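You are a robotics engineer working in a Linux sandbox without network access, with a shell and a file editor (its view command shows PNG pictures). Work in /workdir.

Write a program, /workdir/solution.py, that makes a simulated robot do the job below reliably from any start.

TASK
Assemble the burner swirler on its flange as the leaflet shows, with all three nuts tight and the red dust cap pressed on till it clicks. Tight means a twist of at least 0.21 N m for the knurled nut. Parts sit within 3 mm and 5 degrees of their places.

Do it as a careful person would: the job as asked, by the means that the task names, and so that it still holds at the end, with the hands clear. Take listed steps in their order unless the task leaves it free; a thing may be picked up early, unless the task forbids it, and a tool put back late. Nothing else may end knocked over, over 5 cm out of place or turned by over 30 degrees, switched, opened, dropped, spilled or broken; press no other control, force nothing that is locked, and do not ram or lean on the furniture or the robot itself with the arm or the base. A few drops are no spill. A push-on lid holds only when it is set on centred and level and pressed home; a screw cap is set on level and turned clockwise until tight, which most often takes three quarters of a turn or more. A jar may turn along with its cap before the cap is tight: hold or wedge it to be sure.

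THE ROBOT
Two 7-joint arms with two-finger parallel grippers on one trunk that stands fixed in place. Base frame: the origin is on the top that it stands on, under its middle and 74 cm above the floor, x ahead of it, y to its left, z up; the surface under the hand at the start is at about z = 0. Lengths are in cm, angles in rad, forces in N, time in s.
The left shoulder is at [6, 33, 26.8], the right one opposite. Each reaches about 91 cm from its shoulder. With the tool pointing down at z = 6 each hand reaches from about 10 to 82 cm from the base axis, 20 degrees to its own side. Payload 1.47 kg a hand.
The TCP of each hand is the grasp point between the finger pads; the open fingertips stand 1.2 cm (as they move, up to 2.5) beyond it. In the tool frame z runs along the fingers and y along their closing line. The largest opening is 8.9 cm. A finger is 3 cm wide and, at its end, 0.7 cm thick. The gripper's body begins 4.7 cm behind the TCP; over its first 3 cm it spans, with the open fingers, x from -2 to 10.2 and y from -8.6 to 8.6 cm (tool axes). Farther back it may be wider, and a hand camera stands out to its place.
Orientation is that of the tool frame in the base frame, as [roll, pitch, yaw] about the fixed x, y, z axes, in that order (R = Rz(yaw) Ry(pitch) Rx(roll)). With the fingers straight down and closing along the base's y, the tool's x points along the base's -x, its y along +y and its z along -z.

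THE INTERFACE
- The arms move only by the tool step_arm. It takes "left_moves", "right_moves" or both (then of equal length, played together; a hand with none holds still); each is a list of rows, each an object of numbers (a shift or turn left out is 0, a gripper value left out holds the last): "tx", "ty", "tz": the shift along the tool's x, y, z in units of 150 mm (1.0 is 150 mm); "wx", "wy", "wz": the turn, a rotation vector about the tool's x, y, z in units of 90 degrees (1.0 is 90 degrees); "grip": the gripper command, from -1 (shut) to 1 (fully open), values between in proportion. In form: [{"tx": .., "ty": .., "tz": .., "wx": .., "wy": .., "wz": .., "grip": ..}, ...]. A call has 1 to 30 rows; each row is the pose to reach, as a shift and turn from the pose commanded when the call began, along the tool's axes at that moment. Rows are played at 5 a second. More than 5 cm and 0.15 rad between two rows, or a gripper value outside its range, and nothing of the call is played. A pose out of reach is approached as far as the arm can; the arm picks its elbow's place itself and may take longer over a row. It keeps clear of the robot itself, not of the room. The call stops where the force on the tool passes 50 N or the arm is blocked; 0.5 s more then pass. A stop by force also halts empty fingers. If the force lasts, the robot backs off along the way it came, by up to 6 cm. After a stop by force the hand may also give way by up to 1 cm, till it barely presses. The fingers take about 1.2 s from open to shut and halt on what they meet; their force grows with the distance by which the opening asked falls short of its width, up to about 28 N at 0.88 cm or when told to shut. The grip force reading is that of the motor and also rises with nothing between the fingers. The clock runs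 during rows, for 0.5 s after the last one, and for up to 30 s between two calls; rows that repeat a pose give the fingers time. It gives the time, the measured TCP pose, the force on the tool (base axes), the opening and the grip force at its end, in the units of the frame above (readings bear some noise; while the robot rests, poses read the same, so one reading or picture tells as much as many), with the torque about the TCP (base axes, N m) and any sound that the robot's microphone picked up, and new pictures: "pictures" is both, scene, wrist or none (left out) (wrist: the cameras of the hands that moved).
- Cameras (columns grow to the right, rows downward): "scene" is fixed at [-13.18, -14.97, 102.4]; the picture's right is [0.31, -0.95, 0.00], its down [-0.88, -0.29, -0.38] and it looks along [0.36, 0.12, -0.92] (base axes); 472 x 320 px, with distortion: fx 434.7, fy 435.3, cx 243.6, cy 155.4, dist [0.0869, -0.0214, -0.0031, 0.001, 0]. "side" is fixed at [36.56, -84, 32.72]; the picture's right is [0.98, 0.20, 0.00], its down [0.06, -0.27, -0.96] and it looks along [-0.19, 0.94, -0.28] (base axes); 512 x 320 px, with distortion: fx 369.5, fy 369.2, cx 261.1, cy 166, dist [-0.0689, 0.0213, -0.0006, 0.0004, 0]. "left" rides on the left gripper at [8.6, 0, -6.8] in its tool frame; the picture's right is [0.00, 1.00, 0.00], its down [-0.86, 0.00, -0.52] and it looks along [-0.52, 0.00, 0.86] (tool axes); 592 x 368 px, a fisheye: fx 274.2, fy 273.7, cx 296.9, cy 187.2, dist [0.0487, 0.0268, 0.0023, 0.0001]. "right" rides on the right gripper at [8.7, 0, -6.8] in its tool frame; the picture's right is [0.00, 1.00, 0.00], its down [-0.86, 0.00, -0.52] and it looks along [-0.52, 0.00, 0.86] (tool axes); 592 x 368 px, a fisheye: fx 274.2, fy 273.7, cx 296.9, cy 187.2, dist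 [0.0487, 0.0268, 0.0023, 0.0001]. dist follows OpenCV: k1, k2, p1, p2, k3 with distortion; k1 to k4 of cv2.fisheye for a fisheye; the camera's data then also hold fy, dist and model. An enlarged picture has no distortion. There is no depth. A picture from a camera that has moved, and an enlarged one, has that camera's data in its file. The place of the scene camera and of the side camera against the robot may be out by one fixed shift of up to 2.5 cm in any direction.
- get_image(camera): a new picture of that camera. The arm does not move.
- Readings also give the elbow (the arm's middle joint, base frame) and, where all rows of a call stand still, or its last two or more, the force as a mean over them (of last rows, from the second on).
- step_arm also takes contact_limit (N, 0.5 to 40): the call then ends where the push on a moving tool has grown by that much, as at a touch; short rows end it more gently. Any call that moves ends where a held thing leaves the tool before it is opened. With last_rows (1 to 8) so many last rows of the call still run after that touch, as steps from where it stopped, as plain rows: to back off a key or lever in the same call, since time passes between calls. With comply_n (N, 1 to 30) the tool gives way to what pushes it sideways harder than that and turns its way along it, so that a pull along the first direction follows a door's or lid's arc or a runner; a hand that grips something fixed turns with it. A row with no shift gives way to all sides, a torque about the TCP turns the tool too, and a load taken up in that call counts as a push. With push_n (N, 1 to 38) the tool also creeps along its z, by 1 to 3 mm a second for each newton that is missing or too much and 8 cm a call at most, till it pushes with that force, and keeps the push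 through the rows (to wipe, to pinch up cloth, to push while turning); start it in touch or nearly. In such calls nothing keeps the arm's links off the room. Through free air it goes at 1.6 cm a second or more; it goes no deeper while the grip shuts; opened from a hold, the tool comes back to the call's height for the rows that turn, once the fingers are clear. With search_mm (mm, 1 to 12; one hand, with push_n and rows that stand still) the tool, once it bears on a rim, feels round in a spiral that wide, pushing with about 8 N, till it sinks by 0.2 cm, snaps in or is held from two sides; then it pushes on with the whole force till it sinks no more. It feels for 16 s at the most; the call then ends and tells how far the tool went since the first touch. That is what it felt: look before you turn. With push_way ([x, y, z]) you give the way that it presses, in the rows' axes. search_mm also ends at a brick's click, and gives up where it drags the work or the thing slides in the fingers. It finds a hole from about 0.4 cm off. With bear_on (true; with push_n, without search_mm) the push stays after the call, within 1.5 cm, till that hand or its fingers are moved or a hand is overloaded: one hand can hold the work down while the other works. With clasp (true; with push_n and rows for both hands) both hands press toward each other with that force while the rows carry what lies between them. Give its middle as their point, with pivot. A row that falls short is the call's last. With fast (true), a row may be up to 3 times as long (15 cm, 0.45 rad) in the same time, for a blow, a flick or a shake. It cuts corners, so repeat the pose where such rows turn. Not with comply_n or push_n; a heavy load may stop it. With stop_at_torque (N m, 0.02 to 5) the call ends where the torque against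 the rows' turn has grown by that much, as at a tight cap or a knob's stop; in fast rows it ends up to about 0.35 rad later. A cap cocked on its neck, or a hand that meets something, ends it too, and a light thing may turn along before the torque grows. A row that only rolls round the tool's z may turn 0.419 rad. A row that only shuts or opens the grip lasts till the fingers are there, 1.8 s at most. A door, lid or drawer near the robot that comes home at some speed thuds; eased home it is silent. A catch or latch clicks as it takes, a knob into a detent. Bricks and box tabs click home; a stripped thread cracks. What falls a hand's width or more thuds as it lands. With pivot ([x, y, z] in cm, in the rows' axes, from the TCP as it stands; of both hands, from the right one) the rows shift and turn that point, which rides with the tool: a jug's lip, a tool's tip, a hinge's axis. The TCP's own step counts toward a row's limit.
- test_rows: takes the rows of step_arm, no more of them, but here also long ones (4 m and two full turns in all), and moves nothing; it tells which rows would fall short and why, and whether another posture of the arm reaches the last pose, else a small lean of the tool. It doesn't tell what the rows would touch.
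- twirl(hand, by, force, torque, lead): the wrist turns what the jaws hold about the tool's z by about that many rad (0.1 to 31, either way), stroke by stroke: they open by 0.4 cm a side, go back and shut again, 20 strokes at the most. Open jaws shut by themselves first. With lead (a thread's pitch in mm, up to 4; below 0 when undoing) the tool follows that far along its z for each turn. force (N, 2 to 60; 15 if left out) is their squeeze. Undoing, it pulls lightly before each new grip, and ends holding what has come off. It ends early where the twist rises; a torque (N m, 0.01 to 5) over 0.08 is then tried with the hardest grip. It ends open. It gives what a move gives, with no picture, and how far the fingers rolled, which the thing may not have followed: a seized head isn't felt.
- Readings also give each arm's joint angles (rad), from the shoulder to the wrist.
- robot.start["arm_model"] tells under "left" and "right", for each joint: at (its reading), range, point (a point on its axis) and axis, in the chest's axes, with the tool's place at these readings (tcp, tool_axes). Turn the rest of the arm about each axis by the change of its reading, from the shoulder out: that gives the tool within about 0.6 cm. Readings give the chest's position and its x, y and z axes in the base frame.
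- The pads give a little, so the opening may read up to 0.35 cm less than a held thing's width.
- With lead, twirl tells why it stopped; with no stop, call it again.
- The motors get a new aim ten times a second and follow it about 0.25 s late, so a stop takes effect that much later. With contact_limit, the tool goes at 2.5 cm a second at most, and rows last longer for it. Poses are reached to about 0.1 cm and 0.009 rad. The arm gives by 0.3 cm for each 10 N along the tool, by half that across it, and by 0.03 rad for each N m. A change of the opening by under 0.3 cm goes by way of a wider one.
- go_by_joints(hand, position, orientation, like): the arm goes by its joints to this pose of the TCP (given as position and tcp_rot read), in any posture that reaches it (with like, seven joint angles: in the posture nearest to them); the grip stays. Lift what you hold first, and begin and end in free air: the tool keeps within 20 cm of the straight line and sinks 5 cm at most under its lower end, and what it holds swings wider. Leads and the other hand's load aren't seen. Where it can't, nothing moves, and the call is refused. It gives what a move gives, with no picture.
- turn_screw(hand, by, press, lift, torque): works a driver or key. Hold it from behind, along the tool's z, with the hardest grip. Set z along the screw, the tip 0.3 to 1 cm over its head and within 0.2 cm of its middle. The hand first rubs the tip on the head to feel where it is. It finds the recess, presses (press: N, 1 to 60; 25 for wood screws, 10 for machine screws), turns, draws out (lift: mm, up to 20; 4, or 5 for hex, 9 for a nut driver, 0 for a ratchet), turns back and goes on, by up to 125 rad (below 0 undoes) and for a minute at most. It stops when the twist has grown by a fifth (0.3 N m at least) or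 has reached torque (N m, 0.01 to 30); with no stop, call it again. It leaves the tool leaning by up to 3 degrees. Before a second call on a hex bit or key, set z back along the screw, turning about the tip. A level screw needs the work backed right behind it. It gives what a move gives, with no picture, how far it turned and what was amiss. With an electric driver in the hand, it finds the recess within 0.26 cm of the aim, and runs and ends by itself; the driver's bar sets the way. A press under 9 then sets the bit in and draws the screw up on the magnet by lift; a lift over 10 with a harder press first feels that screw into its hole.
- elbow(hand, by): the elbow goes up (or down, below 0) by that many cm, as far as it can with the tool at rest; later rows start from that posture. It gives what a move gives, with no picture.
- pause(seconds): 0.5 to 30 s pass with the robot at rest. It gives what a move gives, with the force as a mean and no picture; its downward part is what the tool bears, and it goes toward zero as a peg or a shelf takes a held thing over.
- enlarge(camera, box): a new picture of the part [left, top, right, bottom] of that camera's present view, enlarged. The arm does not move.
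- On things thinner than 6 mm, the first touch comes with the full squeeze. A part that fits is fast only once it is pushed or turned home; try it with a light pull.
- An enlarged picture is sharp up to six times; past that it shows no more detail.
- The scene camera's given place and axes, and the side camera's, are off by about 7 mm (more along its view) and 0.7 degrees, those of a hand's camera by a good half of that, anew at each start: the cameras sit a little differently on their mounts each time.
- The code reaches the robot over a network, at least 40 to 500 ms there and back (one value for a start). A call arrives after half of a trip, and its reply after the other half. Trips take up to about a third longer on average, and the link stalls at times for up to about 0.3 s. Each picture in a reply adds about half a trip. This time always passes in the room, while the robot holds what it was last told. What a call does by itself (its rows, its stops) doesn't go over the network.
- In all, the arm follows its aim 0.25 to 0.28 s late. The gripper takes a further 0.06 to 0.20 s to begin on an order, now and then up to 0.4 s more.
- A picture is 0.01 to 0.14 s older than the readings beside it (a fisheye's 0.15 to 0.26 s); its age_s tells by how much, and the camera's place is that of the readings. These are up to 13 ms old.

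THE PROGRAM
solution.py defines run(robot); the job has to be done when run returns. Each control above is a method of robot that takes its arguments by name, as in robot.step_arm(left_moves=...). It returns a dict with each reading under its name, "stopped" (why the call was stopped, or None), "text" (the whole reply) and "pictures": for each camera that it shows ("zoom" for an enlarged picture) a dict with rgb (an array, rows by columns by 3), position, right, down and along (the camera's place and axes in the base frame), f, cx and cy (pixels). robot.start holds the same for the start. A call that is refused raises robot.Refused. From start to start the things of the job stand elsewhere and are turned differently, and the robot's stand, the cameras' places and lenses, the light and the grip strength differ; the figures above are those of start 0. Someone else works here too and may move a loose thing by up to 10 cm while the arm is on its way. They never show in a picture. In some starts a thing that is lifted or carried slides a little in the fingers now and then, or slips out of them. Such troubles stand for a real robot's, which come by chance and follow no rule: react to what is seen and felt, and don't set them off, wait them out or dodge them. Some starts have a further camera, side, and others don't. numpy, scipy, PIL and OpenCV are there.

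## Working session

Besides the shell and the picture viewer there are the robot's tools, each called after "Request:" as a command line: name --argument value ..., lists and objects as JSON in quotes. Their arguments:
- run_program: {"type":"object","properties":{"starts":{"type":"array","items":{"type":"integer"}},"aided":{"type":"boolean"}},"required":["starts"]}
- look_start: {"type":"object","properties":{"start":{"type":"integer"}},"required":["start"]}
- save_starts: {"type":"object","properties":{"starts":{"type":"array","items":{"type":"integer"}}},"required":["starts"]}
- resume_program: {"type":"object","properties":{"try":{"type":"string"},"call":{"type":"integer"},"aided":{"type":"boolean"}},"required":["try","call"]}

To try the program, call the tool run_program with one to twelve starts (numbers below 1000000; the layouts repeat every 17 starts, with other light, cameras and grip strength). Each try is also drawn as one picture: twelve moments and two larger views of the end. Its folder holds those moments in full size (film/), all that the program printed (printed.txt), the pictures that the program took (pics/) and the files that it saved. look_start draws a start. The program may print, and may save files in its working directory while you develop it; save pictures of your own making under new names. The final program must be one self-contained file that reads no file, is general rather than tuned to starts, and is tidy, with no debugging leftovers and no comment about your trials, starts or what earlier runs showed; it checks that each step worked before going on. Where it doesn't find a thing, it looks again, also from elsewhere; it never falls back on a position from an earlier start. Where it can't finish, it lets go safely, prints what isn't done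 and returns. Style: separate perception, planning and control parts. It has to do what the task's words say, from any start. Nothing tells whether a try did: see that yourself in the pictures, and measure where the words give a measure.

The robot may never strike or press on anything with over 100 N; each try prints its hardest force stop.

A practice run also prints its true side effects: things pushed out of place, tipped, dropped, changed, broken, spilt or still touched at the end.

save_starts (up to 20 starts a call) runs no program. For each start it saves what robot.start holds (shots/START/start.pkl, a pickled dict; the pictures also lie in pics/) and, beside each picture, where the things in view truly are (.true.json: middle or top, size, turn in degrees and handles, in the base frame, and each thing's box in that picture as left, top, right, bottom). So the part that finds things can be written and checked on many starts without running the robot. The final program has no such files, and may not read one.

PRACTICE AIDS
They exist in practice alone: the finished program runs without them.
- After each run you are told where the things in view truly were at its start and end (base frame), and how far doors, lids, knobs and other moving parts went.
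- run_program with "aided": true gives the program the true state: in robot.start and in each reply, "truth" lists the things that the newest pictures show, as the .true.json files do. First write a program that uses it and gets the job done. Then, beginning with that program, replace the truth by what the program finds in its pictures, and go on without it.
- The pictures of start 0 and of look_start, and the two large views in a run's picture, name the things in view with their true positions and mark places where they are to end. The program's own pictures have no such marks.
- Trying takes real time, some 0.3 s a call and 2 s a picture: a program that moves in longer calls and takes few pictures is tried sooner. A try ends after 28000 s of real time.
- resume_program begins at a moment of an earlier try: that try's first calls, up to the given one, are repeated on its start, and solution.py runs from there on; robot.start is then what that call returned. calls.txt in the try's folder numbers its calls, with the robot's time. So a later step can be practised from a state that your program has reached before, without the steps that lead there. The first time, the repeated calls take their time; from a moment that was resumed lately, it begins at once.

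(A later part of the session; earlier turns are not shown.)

```bash
cd /workdir; cat dev/f_spill.py dev/f_trace.py dev/t_regrasp.py dev/lib.py dev/brief.sh dev/show.py dev/ed.py dev/build.py
```

```text
STEPS[VANE]=SLOTS[:3]
tighten=lambda rig,spot:None
def assemble(rig):
    G=globals(); flange=rig.room.of_kind(FLANGE)[0]; rng=np.random.default_rng(int(abs(flange.T[0,3])*1e4)); real=G['put']; plan={}
    def put_(hand,seats):
        where=plan.pop('where',None)
        if not where: return real(hand,seats)
        kind=hand.load.kind
        if where=='flange':
            hand.travel(plan_put(hand,hand.load,seats).q); hand.move(moved(hand.aim,np.r_[rng.uniform(-2,2,2),0]))
        elif where=='way':
            hand.lift(2); hand.move(moved(hand.aim,(flange.T-hand.aim)[:3,3]*[1,1,0]*rng.uniform(.2,.5)))
        else: hand.move(hand.aim@twist(np.r_[rng.uniform(-.7,.7,2),0,rng.normal(0,.08 if kind in(VANE,COVER) else .25,2),0]))
        at=hand.tool()@hand.load.T; hand.load=None; hand.grip(8.9); raise Lost(kind,at)
    G['put']=put_
    G['recover']=(lambda real:lambda rig,t:(plan.update(n=plan['n']+1),real(rig,t)))(G['recover'])
    import builtins; G['print']=lambda *a,**k:builtins.print(*a,**k) if k or not str(a[0]).startswith('Trying') else None
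    res=[]
    for kind in STEPS:
        for i in range(len(STEPS[kind])):
            seats=rig.room.free_seats(kind); plan.update(n=0); t=rig.readings['clock']
            where=('source','way','flange')[i] if kind is VANE else None if kind is NUT and i or kind is COVER and rng.random()<.6 else 'flange' if rng.random()<.2 else 'source'
            plan['where']=where
            try: fit_one(rig,kind,seats); res.append('%s/%s ok%d %.0fs'%(kind.name.split()[-1],where and where[0],plan['n'],rig.readings['clock']-t))
            except Failed as e:
                res.append('%s/%s FAIL %s'%(kind.name.split()[-1],where and where[0],str(e)[-50:]))
                if kind in(CONE,COVER) or any(h.load for h in rig.hands): print(' | '.join(res)); raise
                break
    print(' | '.join(res))
TRIES=8
_real_run=run
def run(robot):
    import pickle,time,traceback,sys
    G=globals(); log=[]; rigs=[]; truth={}; t0=time.time()
    np.set_printoptions(precision=2,suppress=True,linewidth=200)
    out=open('trace.txt','w')
    def say(*a): print('%6.1f'%rigs[0].readings['clock'] if rigs else '',*a,file=out,flush=True)
    def caller(k=2):
        f=sys._getframe(k); n=[]
        while f and len(n)<4:
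            if f.f_code.co_name not in('wrapped','<listcomp>','<genexpr>','<lambda>'): n.append(f.f_code.co_name)
            f=f.f_back
        return n
    def wrap_(owner,name,after,before=None):
        real=G[name] if owner is None else getattr(owner,name)
        def wrapped(*a,**k):
            if before: before(*a,**k)
            r=real(*a,**k); after(r,*a,**k); return r
        if owner is None: G[name]=wrapped
        else: setattr(owner,name,wrapped)
    nothing=lambda *a,**k:None
    wrap_(Rig,'__init__',lambda r,s,*a:rigs.append(s))
    last={}
    def on_call(r,s,control,**a):
        last['n']=last.get('n',0)+1
        if r.get('truth'): last['truth']=r['truth']
        if r.get('heard'): say('HEARD',r['heard'],control,'call',last['n'])
        if r.get('stopped') and 'contact_limit' not in a and 'stop_at_torque' not in a: say('STOPPED',control,r['stopped'][:150])
        if r.get('pictures'): last['pic']=list(r['pictures'].values())[0]
    wrap_(Rig,'call',on_call)
    def on_look(v,hand,points=None):
        v.index=len(log); pic={k:x for k,x in last['pic'].items() if k!='rgb'}
        pic['jpg']=cv2.imencode('.jpg',last['pic']['rgb'][:,:,::-1],[1,97,cv2.IMWRITE_JPEG_SAMPLING_FACTOR,cv2.IMWRITE_JPEG_SAMPLING_FACTOR_444])[1]
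        log.append(dict(pic=pic,hand=hand.name,tool=v.tool,opening=v.opening,mount=hand.camera.mount,blue=hand.camera.blue,robot=v.robot,by=caller(),call=last['n'],
            things=[(t.kind.name,t.T,[(k.name,p) for k,p in t.carries]) for t in hand.rig.room.things],load=hand.load and (hand.load.kind.name,hand.load.T),truth=last.get('truth'),fits=[],
            table=(hand.rig.room.table,hand.rig.room.size),clock=hand.rig.readings['clock']))
    wrap_(Hand,'look',on_look)
    def on_locate(r,view,shape,T,*a,**k):
        by=caller()
        if 'calibrate_hand' in by: return
        d=(r[0]-T)[:3,3]; dy=wrap(yaw_of(r[0])-yaw_of(T))
        log[view.index]['fits'].append((by[0],T,r[0],r[1]))
        say('  see #%d %s/%s q=%.2f d=%s yaw %.3f lean %.3f'%(view.index,by[0],by[1],r[1],d,dy,lean_of(r[0])))
    wrap_(None,'locate',on_locate); wrap_(None,'locate_freely',on_locate)
    wrap_(None,'calibrate',lambda r,c,*a:say('calibrated q=%.2f'%r[1],r[0][:2,3]))
    def state(rig):
        return dict(table=rig.room.table,size=rig.room.size,clutter=rig.room.clutter,fixtures=(rig.room.fixtures.drums,rig.room.fixtures.blocks),call=last['n'],resting={h.name:h.resting for h in rig.hands},
          things=[(t.kind.name,t.T,[(k.name,p) for k,p in t.carries]) for t in rig.room.things],cams={h.name:(h.camera.mount,h.camera.blue) for h in rig.hands},readings={k:v for k,v in rig.readings.items() if k not in('pictures','truth')})
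    states=[]
    def on_survey(r,rig): say('survey',[(t.kind.name.split()[-1],t.T[:2,3].round(1).tolist()) for t in rig.room.things])
    wrap_(None,'survey',on_survey)
    def told(word,v,kind=None):
        if not v: return say('==',word,'NONE')
        say('== %s: %s at %s lean %.0f pitch %.0f heading %.0f %scost %.1f call %d'%(word,v.hand.name,v.spot.pose()[:3,3],np.degrees(lean_of(v.spot.pose())),np.degrees(pitch_of(v.tool())),np.degrees(yaw_of(v.tool())),'w %.1f '%kind.width_along((v.turn@v.grasp)[:3,1]) if kind else '',v.cost,last['n']))
    wrap_(None,'plan_transfer',lambda r,hands,kind,*a:told(kind.name,r),lambda hands,*a:states.append(state(hands[0].rig)))
    wrap_(None,'plan_regrasp',lambda r,hands,kind,*a:told('regrasp '+kind.name,r,kind))
    wrap_(None,'plan_set_down',lambda r,*a:told('set down',r))
    wrap_(None,'plan_strokes',lambda r,*a:told('tighten roll %.1f'%r[1],r[0]))
    def on_anyhow(r,views,kind,middle,*a):
        c=apply(r[0],kind.height/2*UP); ts=[t for t in last.get('truth') or [] if kind.name.split()[-1] in t['name'] and 'holder' not in t['name']]
        t=min(ts,key=lambda t:np.linalg.norm(c-t['centre']),default=None)
        log[views[0].index]['fits'].append(('anyhow',kind.name,r[0],r[1]))
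        say('  EXAMINED',kind.name,'#%s'%[v.index for v in views],'near',middle,'q=%.2f'%r[1],'at',c,'lean %.0f'%np.degrees(lean_of(r[0])),*(('truth',np.array(t['centre']),t.get('tilt')) if t else ()))
    wrap_(None,'locate_anyhow',on_anyhow)
    wrap_(None,'search',lambda r,rig,t:say('  FOUND',t.kind.name,t.middle()),lambda rig,t:say('  SEARCH',t.kind.name,t.middle(),'call',last['n']))
    def on_centre(r,h,T,*a):
        if caller()[0]!='stroke': say('  centred',(h.tool()-T)[:3,3],'calls',last['n']-last['c'])
    wrap_(Hand,'centre',on_centre,lambda *a:last.update(c=last['n']))
    def on_lift(r,h,height,*a,**k):
        if 'contact_limit' in k and (height<0 or not r): say('  %s by %.2f limit %s ->'%(caller()[0],height,k['contact_limit']),'ok' if r else 'stop',h.tool()[:3,3],'F',h.reading('force'))
    wrap_(Hand,'lift',on_lift)
    wrap_(Hand,'feel_in',lambda r,h,*a:say('  felt',a,h.tool()[:3,3],h.reading('force'),h.rig.readings['stopped'],[(k,v) for k,v in h.rig.readings.items() if not k.startswith(('left','right','chest','clock','text','stopped','pictures','truth'))]))
    wrap_(None,'push_home',lambda r,h,v:say('  home' if r else '  NOT HOME','over %.2f'%h.height_over(v.tool()),'off',(h.tool()-v.tool())[:2,3],'F',h.reading('force'),'w',h.opening()))
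    wrap_(Hand,'grip',lambda r,h,w:say('  shut',h.opening(),h.reading('finger_force')) if w==0 and caller()[0]!='stroke' else None)
    def on_turn(r,h,angle,step=0,sink=0,**k):
        if step: say('  stroke %.2f/%.2f lim %.2f turned %.2f'%(angle,step,k.get('stop_at_torque',0),(last['yaw']-yaw_of(h.tool())+.3)%(2*PI)-.3),'STOP' if r else '',h.tool()[:3,3],'F',h.reading('force'),'M %.2f w %.2f'%(h.reading('moment')[2],h.opening()))
    wrap_(Hand,'roll',on_turn,lambda h,*a,**k:last.update(yaw=yaw_of(h.tool())))
    def on_fail(r,s,*a):
        say('FAILED-RAISED',str(s)[:260],caller(3))
        if rigs[0].room.mapped():
            f=sys._getframe(2); states.append(dict(state(rigs[0]),failed=str(s),trail={h.name:h.trail for h in rigs[0].hands},
                                local={k:v for k,v in f.f_locals.items() if isinstance(v,(np.ndarray,float,int,str))}))
    Failed.__init__=(lambda real:lambda s,*a:(real(s,*a),on_fail(None,s))[0])(Exception.__init__)
    if 'RESUME' in G:
        import base64,zlib
        st0,S=pickle.loads(zlib.decompress(base64.b85decode(RESUME)))
        class Proxy:
            start={**st0,**{k:v for k,v in robot.start.items() if k not in('pictures','arm_model')}}
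            def __getattr__(s,k): return getattr(real_robot,k)
        for p in st0['pictures'].values(): p['rgb']=np.zeros(p['rgb'],np.uint8)
        real_robot,robot=robot,Proxy()
        K={k.name:k for k in (FLANGE,RACK,VANE,CONE,NOZZLE,COVER,NUT,RING,CAP)}
        def restore(rig):
            last['n']=S['call']
            rig.readings=S['readings']
            rig.room=Room(S['table'],S['size'],Shape(drums=S['fixtures'][0],blocks=S['fixtures'][1]),S['clutter'],[Thing(K[n],T,[(K[k],p) for k,p in c]) for n,T,c in S['things']])
            for h in rig.hands: h.camera.mount,h.camera.blue=S['cams'][h.name]; h.aim=h.tool(); h.resting=S.get('resting',{}).get(h.name,False)
        G['survey']=restore
    try: _real_run(robot)
    except Exception as e: traceback.print_exc(file=out); print('CRASH',repr(e)[:100],[f.name for f in traceback.extract_tb(e.__traceback__) if f.name!='wrapped'][-4:])
    finally:
        pickle.dump(dict(start={k:v for k,v in (FULLSTART if 'FULLSTART' in G else robot.start).items()},log=log,states=states),open('trace.pkl','wb'))
        print('calls',last['n'],'real %.0f'%(time.time()-t0))
        say('END calls %d pictures %d cpu %.0f real %.0f'%(last['n'],len(log),time.process_time(),time.time()-t0))
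exec(open('/workdir/dev/drops.py').read())
GT={}
for f in glob.glob('/workdir/tmp/loose_exact*.pkl'): GT.update(pickle.load(open(f,'rb')))
class FakeRobot: pass
def rig_of(d,S=None):
    S=S or d['states'][0]; r=FakeRobot(); r.start=d['start']; rig=Rig(r); rig.readings=S['readings']
    rig.room=Room(S['table'],S['size'],Shape(drums=S['fixtures'][0],blocks=S['fixtures'][1]),S['clutter'],things_of(S['things']))
    return rig
def simulate(rig,thing):
    kind,room=thing.kind,rig.room; F=room.of_kind(FLANGE)[0]; out=''
    seats=[Spot(F,p) for p in STEPS[kind] if not any(k is kind and apart(a,p)<.1 for k,a in F.carries)]
    for _ in range(4):
        v=plan_transfer(rig.hands,kind,[Spot(thing)],seats)
        if v and v.cost<5: return out+' T%s(%.0f c%.0f)'%(v.hand.name[0],np.degrees(pitch_of(v.tool())),v.cost)
        if v: out+=' [awkward %.0f]'%v.cost
        v=plan_regrasp(rig.hands,kind,Spot(thing))
        if not v: return out+' NONE'
        room.things.remove(thing); w=plan_set_down(v.hand,Thing(kind,inverse(v.grasp)))
        thing=Thing(kind,w.spot.thing.T); lean=lean_of(thing.T)
        if lean<.4: thing.T=standing(*thing.T[:2,3],0,yaw_of(thing.T))
        thing.T=raised(thing.T,-apply(thing.T,kind.shape.points)[:,2].min())
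        if kind.reversible and thing.T[2,2]<-.5: thing.T=thing.T@pose(kind.height*UP,about(0,PI))
        room.things.append(thing)
        out+=' %s w%.1f %.0f>%.0f c%.0f,%.0f L%.0f;'%(v.hand.name[0],kind.width_along(v.grasp[:3,1]),np.degrees(pitch_of(v.tool())),np.degrees(pitch_of(w.tool())),v.cost,w.cost,np.degrees(lean))
    return out+' ENDLESS'
if __name__=='__main__':
  last=None
  for s,k,d,n in cases():
    if s!=last: found=[]; last=s
    if not n['close'] or sys.argv[1:] and not any(x in (n['kind'].split()[-1],f'{s}.{k}',str(s)) for x in sys.argv[1:]): continue
    kind=KINDS[n['kind']]; rig=rig_of(d); vs=view_of(d,n['wide'][0])
    rig.room.things=[t for t in vs.things if t.T[2,3]==0 and all(np.linalg.norm(t.middle()-f.middle())>.5 for f in found)]
    th=Thing(kind,come_to_rest(kind,GT[s,k])); found.append(th); rig.room.things.append(th); t0=time.time()
    print(f'{s}.{k}',kind.name.split()[-1],'z%.1f L%.0f'%(th.middle()[2],np.degrees(lean_of(th.T))),simulate(rig,th),'%.0fs'%(time.time()-t0),flush=True)
import glob,pickle,sys,time
for _f in sorted(glob.glob('/workdir/src/*.py')): exec(compile(open(_f).read(),_f,'exec'))
np.set_printoptions(precision=2,suppress=True,linewidth=170)
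def rundir(n): return glob.glob(f'/workdir/runs/{n:03d}_*')[0]
def sheet(ims,cols,w=None,path='/workdir/tmp/a.png'):
    if w: ims=[cv2.resize(i,(w,int(i.shape[0]*w/i.shape[1])),interpolation=cv2.INTER_AREA) for i in ims]
    H=max(i.shape[0] for i in ims); W=max(i.shape[1] for i in ims); rows=-(-len(ims)//cols)
    o=np.zeros((rows*H,cols*W,3),np.uint8)
    for k,i in enumerate(ims): o[k//cols*H:k//cols*H+i.shape[0],k%cols*W:k%cols*W+i.shape[1]]=i if i.ndim==3 else i[...,None]
    cv2.imwrite(path,o[:,:,::-1])
def survey(n,run='01[678]'):
    return pickle.load(open(sorted(glob.glob(f'/workdir/runs/{run}_start{n}/survey.pkl'))[0],'rb'))
SURVEYS=list(range(17))+[17,19,23,33]
def readtool(r,h): return pose(r[h+'_position'],Rotation.from_euler('xyz',r[h+'_tcp_rot']).as_matrix())
def load_views(n,run='01[678]'):
    d=survey(n,run); st=d['start']
    cams={h:Camera(st['pictures'][h],readtool(st,h)) for h in HANDS}
    arms={h:Arm(st['arm_model'][h],st['chest position']) for h in HANDS}
    views=[]
    for e in d['log']:
        r=e['readings']; h=e['hand']
        v=View(e['pic'],cams[h],readtool(r,h),r[h+'_opening']); v.hand=h; v.tag=e['tag']
        v.robot=np.vstack([pole_balls()]+[body_balls(arms[k],np.array(r[k+'_joint angles']),r[k+'_opening']) for k in HANDS])
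        views.append(v)
    for h in HANDS: cams[h].blue=table_blueness([v for v in views if v.hand==h and v.tag=='s1'])
    return d,cams,arms,views
def truth_of(d,name): return [t for t in d['truth'] if name in t['name']]
def peak(tv,kind,inside):
    s,y=tv.match(kind,inside); i=np.unravel_index(s.argmax(),s.shape)
    return standing(*tv.place(i),yaw_of(tv.T)+y[i]),s[i]
def draw(view,pts,im=None,col=(0,255,0),r=1):
    im=np.ascontiguousarray(view.rgb.astype(np.uint8)) if im is None else im
    ok=view.shows(pts)
    for p in view.pixels(pts[ok]): cv2.circle(im,(int(p[0]*16),int(p[1]*16)),int(r*16),col,-1,cv2.LINE_AA,4)
    return im
def wire(shape):
    out=[]
    for M,h in shape.blocks:
        for ax in range(3):
            o=[a for a in range(3) if a!=ax]
            for s1 in(-1,1):
                for s2 in(-1,1):
                    p=np.zeros((40,3)); p[:,ax]=np.linspace(-h[ax],h[ax],40); p[:,o[0]]=s1*h[o[0]]; p[:,o[1]]=s2*h[o[1]]; out.append(apply(M,p))
    return np.vstack(out)
def calibrated(n,run):
    d,cams,arms,views=load_views(n,run)
    room,top=map_room(views[:8],KIT[:1]); F=room.things[0].T
    for h in HANDS:
        vs=[v for v in views if v.hand==h and v.tag=='cal']
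        if vs:
            best=max([locate(v,FLANGE.shape,F,1.2,PI/3) for v in vs[:2]],key=lambda f:f[1])
            calibrate(cams[h],vs,FLANGE.shape,best[0])
    return d,cams,arms,[v for v in views if v.tag!='cal']

NAMES={'burner flange':FLANGE,'hub cone':CONE,'fuel nozzle':NOZZLE,'outlet cover':COVER,'copper seal ring':RING,'knurled nut':NUT}
def report(d,room):
    out=[]
    for th in room.things:
        ts=[t for t in d['truth'] if NAMES.get(t['name']) is th.kind]
        e=min([np.linalg.norm(th.T[:2,3]-t['centre'][:2]) for t in ts],default=9)
        out.append('%s %.2f %s'%(th.kind.name.split()[-1],getattr(th,'score',0),'%.1f'%e if e<2 else th.T[:2,3].round(1)))
    return ' | '.join(out)
KINDS={k.name:k for k in (FLANGE,RACK,VANE,CONE,NOZZLE,COVER,NUT,RING,CAP)}
def trace(run,start=None):
    f=glob.glob(f'/workdir/runs/{run:03d}_start{start if start is not None else "*"}/trace.pkl')[0]
    return pickle.load(open(f,'rb'))
def things_of(l): return [Thing(KINDS[n],T,[(KINDS[k],p) for k,p in c]) for n,T,c in l]
def view_of(d,i):
    e=d['log'][i]; st=d['start']; h=e['hand']
    cam=Camera(st['pictures'][h],readtool(st,h)); cam.mount=e['mount']; cam.blue=e['blue']
    pic=dict(e['pic']); pic['rgb']=cv2.imdecode(pic['jpg'],1)[:,:,::-1]
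    v=View(pic,cam,e['tool'],e['opening'],e['robot']); v.e=e; v.things=things_of(e['things']); v.load=e['load'] and Thing(KINDS[e['load'][0]],e['load'][1]); return v
def overlay(v,load=True):
    im=np.ascontiguousarray(v.rgb.astype(np.uint8))
    for by,T0,T,q in v.e['fits']:
        if by=='sight_load': sh=v.load.kind.shape
        else:
            c=[t for t in v.things if np.allclose(t.T,T0)]
            sh=c[0].shape() if c and by!='check_seated' else [t for t in v.things if t.kind is FLANGE][0].carries[-1][0].shape
        o=Outline(v,sh,T); im=draw(v,apply(T,o.points),im,(0,255,0) if by!='sight_load' else (255,0,255),1.0)
    return im
def held_truth(e):
    ts=[t for t in e['truth'] or [] if np.linalg.norm(np.array(t['centre'])-e['tool'][:3,3])<5.0]
    return min(ts,key=lambda t:np.linalg.norm(np.array(t['centre'])-e['tool'][:3,3]),default=None)
#!/bin/bash
# brief.sh RUN START FROM TO : the main events of a trace between two times
awk -v a=${3:-0} -v b=${4:-99999} '$1>=a && $1<=b' /workdir/runs/$1_start$2/trace.txt | grep -v "  see #\|centred\|HEARD\|FOUND\|calibrated\|stroke\|  home\|go_by_joints was refused\|push_home" | sed "s/FAILED-RAISED/!!/; s/\['[a-z_', ]*\]//; s/  */ /g" | cut -c1-${5:-150}
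exec(open('/workdir/dev/lib.py').read())
# show.py RUN  START:INDEX ... : sheet of views with their fits
run=int(sys.argv[1]); ims=[]; D={}
for a in sys.argv[2:]:
    s,i=map(int,a.split(':')); d=D.setdefault(s,None) or trace(run,s); D[s]=d; v=view_of(d,i); im=np.ascontiguousarray(v.rgb.astype(np.uint8))
    for by,T0,T,q in v.e['fits']:
        if by=='anyhow': sh=KINDS[T0].shape
        elif by=='sight_load' and v.load: sh=v.load.kind.shape
        else:
            c=[t for t in v.things if np.allclose(t.T,T0)]
            if not c: continue
            sh=c[0].shape()
        im=draw(v,apply(T,Outline(v,sh,T).points),im,(255,0,255) if by=='sight_load' else (0,255,0),im.shape[1]/400)
    im=cv2.resize(im,(300,300) if im.shape[0]==im.shape[1] else (482,300),interpolation=cv2.INTER_AREA); cv2.putText(im,a,(2,14),0,.5,(255,255,0),1); ims.append(im)
rows=[]; cur=[]
for im in ims:
    if sum(i.shape[1] for i in cur)+im.shape[1]>1500: rows.append(np.hstack(cur)); cur=[]
    cur.append(im)
rows.append(np.hstack(cur)); sheet(rows,1)
import glob
def sub(prefix,a,b,n=1):
    path=glob.glob(f'/workdir/src/{prefix}*.py')[0] if not prefix.startswith(('dev','/')) else prefix
    s=open(path).read(); assert a in s,(path,a); open(path,'w').write(s.replace(a,b,n))
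def between(prefix,a,b,new):
    """replace from the start of a up to (not including) b"""
    path=glob.glob(f'/workdir/src/{prefix}*.py')[0]
    s=open(path).read(); i=s.index(a); j=s.index(b,i) if b else len(s); open(path,'w').write(s[:i]+new+s[j:])
import glob,sys
s=''.join(open(f).read() for f in sorted(glob.glob('/workdir/src/*.py')))
for f in sys.argv[1:]: s+='\n\n'+open(f).read()
open('/workdir/solution.py','w').write(s)
```

```bash
cd /workdir; cat src/27_loose.py; grep -h -o "refused.*" runs/02[4-7]*/trace.txt runs/027*/printed.txt 2>/dev/null | cut -c1-260 | sort | uniq -c | sort -rn | head -20
```

```text
# ======================================================================
# Perception of a part that has fallen: it may lie anywhere, any way round
# ======================================================================

def fill(mask, view, points, value):
    if view.shows(points).any():
        cv2.fillConvexPoly(mask, cv2.convexHull(view.pixels(points).astype(np.float32)).round().astype(np.int32), value)


def covered_by(view, shape, plates=True):
    """Where a picture shows a shape's solids; without plates, not the inside of their large, flat tops."""
    mask = np.zeros(view.rgb.shape[:2], np.uint8)
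    solids = [(M, circle(r, 0, 32).points, h) for M, r, h in shape.drums]
    solids += [(M, oblong(*2 * half[:2], 0, 0.2).points, half[2]) for M, half in shape.blocks]
    for M, rim, h in sorted(solids, key=lambda solid: solid[0][2, 3] + solid[2]):
        top = apply(M, rim + h * UP)
        fill(mask, view, np.vstack([top, apply(M, rim - h * UP)]), 1)
        if not plates and np.abs(rim[:, :2]).max(0).min() > 4 and h < 1:
            fill(mask, view, top - 0.2 * unit(top - top.mean(0)), 0)
    return cv2.dilate(mask, cv2.getStructuringElement(cv2.MORPH_ELLIPSE, (7, 7))) > 0


def new_edges(view, known, blur, rest=0.0):
    """The grain of a picture's clear edges, of which only the share rest is left where known things account for them."""
    grain = view.grain(blur)
    return grain * (grain ** 2).sum(2, keepdims=True) * np.where(covered_by(view, known, False), rest, 1).astype(np.float32)[..., None]


def likely_places(views, room, kind, known, near):
    """Points at which several wide views show something that the known shape does not account for, likeliest first."""
    cells = np.stack(np.meshgrid(*[np.arange(0, length, 0.7) for length in room.size], np.arange(0.4, 8.5, 0.8)), -1)
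    cells = apply(room.table, cells[(cells[..., 2] < 2.7) | (known.distance(apply(room.table, cells[:, :, :1])) < 2)])
    cells = cells[(known.distance(cells) > 0.1) & (room.distance(cells) > -0.6)]
    total, count = np.zeros(len(cells)), np.zeros(len(cells))
    for view in views:
        free = unscreened(view) & ~covered_by(view, view.fingers)
        strength = np.linalg.norm(new_edges(view, known, 0.8, 0.1), axis=2) * free
        blur = 0.45 * kind.size() * view.lens.focal[0] / view.eye()[2, 3]
        shown = view.shows(cells)
        shown[shown] = ~room.fixtures.hides(cells[shown], view.eye()[:3, 3])
        strength, seen = sample(cv2.GaussianBlur(np.dstack([strength, free]).astype(np.float32), (0, 0), blur), view.pixels(cells[shown])).T
        total[shown] += seen ** 2 * np.log(strength + 0.003)
        count[shown] += seen ** 2
    score = np.exp((total + 0.7 * np.log(0.005)) / (count + 0.7))
    score /= 1 + (np.linalg.norm((cells - near)[:, :2], axis=1) / 20) ** 2
    while score.max() > 0.004:
        best = cells[score.argmax()]
        yield best
        score[np.linalg.norm((cells - best)[:, :2], axis=1) < kind.size() + 1] = 0


def attitudes(kind):
    """Rotations that cover the ways in which a part can come to rest."""
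    step = min(0.26 if kind.period else 0.2, 0.7 / kind.size())
    steepest = 0.3 if kind is COVER else PI / 2 if kind.reversible else PI
    for lean in np.linspace(0, steepest, int(steepest / step) + 1):
        for azimuth in np.linspace(0, 2 * PI, max(1, int(2 * PI * np.sin(lean) / step)), endpoint=False):
            for spin in np.arange(0, kind.period or step, step):
                yield about(2, azimuth) @ about(1, lean) @ about(2, spin - azimuth)


def rough_poses(views, kind, middle, reach, known):
    """Poses, best first, of a part whose middle is within a few cm of middle, from close views."""
    cell = np.clip(0.08 * kind.size(), 0.12, 0.3)
    half = int(1.25 * kind.size() / cell) + 1
    cells = middle + np.stack(np.meshgrid(*[span(reach, 1.1 * cell)] * 3), -1).reshape(-1, 3)
    cells = cells[(cells[:, 2] > 0) & (known.distance(cells) > 0.1)]
    maps = []
    for view in views:
        scale = cell * view.lens.focal[0] / np.linalg.norm(view.eye()[:3, 3] - middle)
        grain = cv2.GaussianBlur(new_edges(view, known, max(0.7, 0.12 * scale), 0.3), (0, 0), 0.7 * scale)
        grain = cv2.resize(grain, None, fx=1 / scale, fy=1 / scale, interpolation=cv2.INTER_AREA)
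        grain /= np.linalg.norm(grain, axis=2, keepdims=True) + 0.1
        index = np.clip((view.pixels(cells) / scale).astype(int), 0, np.array(grain.shape[1::-1]) - 1)
        maps.append((view, scale, np.pad(grain, ((half, half), (half, half), (0, 0))), index[:, 1], index[:, 0]))
    ranked = []
    for R in attitudes(kind):
        T, scores = pose(middle - R @ (kind.height / 2 * UP), R), 0
        for view, scale, grain, rows, columns in maps:
            pixels, normals = Outline(view, kind.shape, T).project(inverse(view.eye()) @ T)
            spots = np.clip(((pixels - view.pixels(middle)) / scale).round().astype(int) + half, 0, 2 * half)
            template = np.zeros((2 * half + 1, 2 * half + 1, 2), np.float32)
            np.add.at(template, (spots[:, 1], spots[:, 0]), doubled(normals))
            length = np.linalg.norm(template, axis=2, keepdims=True)
            template /= np.maximum(length, 1) * (np.minimum(length, 1).sum() + 10)
            scores = scores + cv2.matchTemplate(grain, template, cv2.TM_CCORR)[rows, columns]
        scores[cells[:, 2] - middle[2] + apply(T, kind.shape.points)[:, 2].min() < -0.5] = 0
        ranked.append((scores.max(), moved(T, cells[scores.argmax()] - middle)))
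    return [T for _, T in sorted(ranked, key=lambda entry: -entry[0])]


def settle_pose(views, kind, T, known):
    """A part's pose near T that fits close views; and which points of its outlines then lie on an edge."""
    for reaches in ((16, 12, 9), (9, 7, 5, 4)):
        pivot = pose(apply(T, kind.height / 2 * UP))

        def placed(x):
            return pivot @ twist(x) @ inverse(pivot) @ T

        x, hits = align([Outline(view, kind.shape, T, known) for view in views],
                        lambda x, outline: inverse(outline.view.eye()) @ placed(x), [0.4] * 3 + [0.2] * 3, reaches)
        T = placed(x)
    return T, np.concatenate(hits)


def locate_anyhow(views, kind, middle, reach, known, seats=()):
    """The pose of a part whose middle is within a few cm of middle, and the share of its edges that close views show.

    seats: poses to be tried besides, in which it may enclose something known."""
    known, body = known.near(middle), kind.shape.corners()

    def depth(T):
        points = apply(T, body)
        return -min(known.distance(points).min(), points[:, 2].min())

    starts = [T for T in rough_poses(views, kind, middle, reach, known)[:80] if depth(T) < 0.75][:16]
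    fits = [(T, hits) for T, hits in (settle_pose(views, kind, start, known) for start in starts)
            if depth(T) < 0.5 and known.distance(apply(T, kind.height / 2 * UP)) > 0.1]
    fits += [settle_pose(views, kind, seat, known) for seat in seats]
    T, hits = max((fit for fit in fits if len(fit[1]) > 15 * len(views)), key=lambda fit: (fit[1] - 0.5).sum(),
                  default=(pose(middle), np.zeros(1)))
    if kind.reversible and T[2, 2] < 0:
        T = T @ pose(kind.height * UP, about(0, PI))
    return T, hits.mean()


def come_to_rest(kind, T):
    """A pose that is all but square to the table, or all but on it, made quite so."""
    up = unit(np.where(np.abs(T[2, :3]) < 0.15 / kind.size(), 0, T[2, :3]))
    pivot = pose(apply(T, kind.height / 2 * UP))
    T = pivot @ twist([0, 0, 0, *np.cross(T[:3, :3] @ up, UP)]) @ inverse(pivot) @ T
    lowest = apply(T, kind.shape.points)[:, 2].min()
    return raised(T, -lowest) if lowest < 0.25 else T
    169 refused: it found no way there; nothing moved ['call', 'follow_route', 'travel', 'come_down']
     51 refused: it found no way there; nothing moved ['call', 'follow_route', 'travel', 'put']
     27 refused: it found no way there; nothing moved ['call', 'follow_route', 'travel', 'set_down']
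     10 refused: it found no way there; nothing moved ['call', 'follow_route', 'travel', 'visit']
```

```bash
cd /workdir; ls runs/027_start0 | head; grep -n "go_by_joints" runs/027_start0/calls.txt | head -3; grep -c . runs/027_start0/calls.txt; grep -n -i "refus" runs/027_start0/calls.txt | head -5; grep -v "  see #" runs/027_start0/trace.txt | grep -A14 "== nut" | head -60 | cut -c1-200
```

```text
calls.txt
film
film.png
pics
printed.txt
solution.py
trace.pkl
trace.txt
5:5 5.6 s go_by_joints
8:8 9.3 s go_by_joints
11:11 13.1 s go_by_joints
1188
1573.4 == nut: right at [ 26.1 -40.3   0. ] lean 0 pitch 0 heading -45 cost 3.8 call 855
1585.1   centred [0.08 0.05 2.18] calls 0
1587.3   come_down by -2.18 limit 5 -> ok [ 25.98 -39.99   2.94] F [-0.4  0.2 -0.5]
1588.7   shut 2.75 28.1
1597.5 FAILED-RAISED the nut is gone from the fingers or its place ['__init__', 'put_', 'fit_one', 'assemble']
1599.7   SEARCH nut [23.51 -2.71 12.29] call 874
1638.4   EXAMINED nut #[216, 217, 218, 219] near [35.1  2.9  0.8] q=0.95 at [35.03  2.79  0.76] lean 179 truth [ 15.  -31.4   0.8] 0
1638.4   FOUND nut [35.03  2.79  0.8 ]
1638.4 == nut: left at [  1.5 -19.    0. ] lean 0 pitch 0 heading 158 cost 2.5 call 902
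1659.0   centred [-0.05 -0.03  2.19] calls 2
1661.0   come_down by -2.19 limit 5 -> ok [  1.57 -18.87   2.89] F [ 0.  -0.3  1.2]
1662.4   shut 2.8 27.4
1676.4   centred [-0.05 -0.    1.18] calls 2
1678.3   push_home by -1.28 limit 5 -> stop [22.03 -1.22  9.84] F [-0.8 -0.1 -0.6]
1682.1 STOPPED step_arm stopped in row 3 (left hand): it sank and bears again, or is held from two sides; the commanded pose is now the measured one
1682.1   felt (2, 9) [21.94 -1.14  9.28] [-0.5 -0.8 -0.9] stopped in row 3 (left hand): it sank and bears again, or is held from two sides; the commanded pose is now the measured one [('the left tool 
1683.2   home over -0.05 off [-0.18  0.04] F [-1.5 -0.8  0.2] w 2.8
1686.3 == nut: right at [ 15.  -31.6   0. ] lean 0 pitch -28 heading -0 cost 6.6 call 935
1686.3 == regrasp nut: right at [ 15.  -31.6   0. ] lean 0 pitch -27 heading -0 w 2.7 cost 4.6 call 935
1695.5 FAILED-RAISED go_by_joints was refused: it found no way there; nothing moved ['call', 'follow_route', 'travel', 'come_down']
1698.2 FAILED-RAISED go_by_joints was refused: it found no way there; nothing moved ['call', 'follow_route', 'travel', 'come_down']
1700.0 FAILED-RAISED go_by_joints was refused: it found no way there; nothing moved ['call', 'follow_route', 'travel', 'come_down']
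1701.4 FAILED-RAISED go_by_joints was refused: it found no way there; nothing moved ['call', 'follow_route', 'travel', 'come_down']
1702.5 FAILED-RAISED go_by_joints was refused: it found no way there; nothing moved ['call', 'follow_route', 'travel', 'come_down']
1703.5 FAILED-RAISED go_by_joints was refused: it found no way there; nothing moved ['call', 'follow_route', 'travel', 'come_down']
1704.5 FAILED-RAISED go_by_joints was refused: it found no way there; nothing moved ['call', 'follow_route', 'travel', 'come_down']
1705.4 FAILED-RAISED go_by_joints was refused: it found no way there; nothing moved ['call', 'follow_route', 'travel', 'come_down']
1705.4 FAILED-RAISED the right arm refuses that posture ['follow_route', 'travel', 'come_down', 'take']
1705.4 == nut: right at [ 15.  -31.6   0. ] lean 0 pitch -28 heading -0 cost 7.0 call 944
1705.4 == regrasp nut: right at [ 15.  -31.6   0. ] lean 0 pitch -27 heading -0 w 2.7 cost 4.3 call 944
1713.1 FAILED-RAISED go_by_joints was refused: it found no way there; nothing moved ['call', 'follow_route', 'travel', 'come_down']
1714.3 FAILED-RAISED go_by_joints was refused: it found no way there; nothing moved ['call', 'follow_route', 'travel', 'come_down']
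1715.3 FAILED-RAISED go_by_joints was refused: it found no way there; nothing moved ['call', 'follow_route', 'travel', 'come_down']
1716.5 FAILED-RAISED go_by_joints was refused: it found no way there; nothing moved ['call', 'follow_route', 'travel', 'come_down']
1717.4 FAILED-RAISED go_by_joints was refused: it found no way there; nothing moved ['call', 'follow_route', 'travel', 'come_down']
1718.4 FAILED-RAISED go_by_joints was refused: it found no way there; nothing moved ['call', 'follow_route', 'travel', 'come_down']
1719.3 FAILED-RAISED go_by_joints was refused: it found no way there; nothing moved ['call', 'follow_route', 'travel', 'come_down']
1720.2 FAILED-RAISED go_by_joints was refused: it found no way there; nothing moved ['call', 'follow_route', 'travel', 'come_down']
1720.2 FAILED-RAISED the right arm refuses that posture ['follow_route', 'travel', 'come_down', 'take']
1720.2 == nut: right at [ 15.  -31.6   0. ] lean 0 pitch -28 heading -0 cost 7.0 call 952
1720.2 == regrasp nut: right at [ 15.  -31.6   0. ] lean 0 pitch -27 heading -0 w 2.7 cost 4.9 call 952
1730.4 FAILED-RAISED go_by_joints was refused: it found no way there; nothing moved ['call', 'follow_route', 'travel', 'come_down']
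1733.2 FAILED-RAISED go_by_joints was refused: it found no way there; nothing moved ['call', 'follow_route', 'travel', 'come_down']
1735.0 FAILED-RAISED go_by_joints was refused: it found no way there; nothing moved ['call', 'follow_route', 'travel', 'come_down']
1736.3 FAILED-RAISED go_by_joints was refused: it found no way there; nothing moved ['call', 'follow_route', 'travel', 'come_down']
1737.4 FAILED-RAISED go_by_joints was refused: it found no way there; nothing moved ['call', 'follow_route', 'travel', 'come_down']
1738.4 FAILED-RAISED go_by_joints was refused: it found no way there; nothing moved ['call', 'follow_route', 'travel', 'come_down']
1739.3 FAILED-RAISED go_by_joints was refused: it found no way there; nothing moved ['call', 'follow_route', 'travel', 'come_down']
1740.3 FAILED-RAISED go_by_joints was refused: it found no way there; nothing moved ['call', 'follow_route', 'travel', 'come_down']
1740.3 FAILED-RAISED the right arm refuses that posture ['follow_route', 'travel', 'come_down', 'take']
1740.3 == nut: right at [ 15.  -31.6   0. ] lean 0 pitch -28 heading 23 cost 7.7 call 961
1740.3 == regrasp nut: right at [ 15.  -31.6   0. ] lean 0 pitch -27 heading 22 w 2.7 cost 4.5 call 961
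1750.0 FAILED-RAISED go_by_joints was refused: it found no way there; nothing moved ['call', 'follow_route', 'travel', 'come_down']
1751.0 FAILED-RAISED go_by_joints was refused: it found no way there; nothing moved ['call', 'follow_route', 'travel', 'come_down']
1751.9 FAILED-RAISED go_by_joints was refused: it found no way there; nothing moved ['call', 'follow_route', 'travel', 'come_down']
1753.0 FAILED-RAISED go_by_joints was refused: it found no way there; nothing moved ['call', 'follow_route', 'travel', 'come_down']
1754.4 FAILED-RAISED go_by_joints was refused: it found no way there; nothing moved ['call', 'follow_route', 'travel', 'come_down']
1755.4 FAILED-RAISED go_by_joints was refused: it found no way there; nothing moved ['call', 'follow_route', 'travel', 'come_down']
1756.3 FAILED-RAISED go_by_joints was refused: it found no way there; nothing moved ['call', 'follow_route', 'travel', 'come_down']
1757.3 FAILED-RAISED go_by_joints was refused: it found no way there; nothing moved ['call', 'follow_route', 'travel', 'come_down']
```

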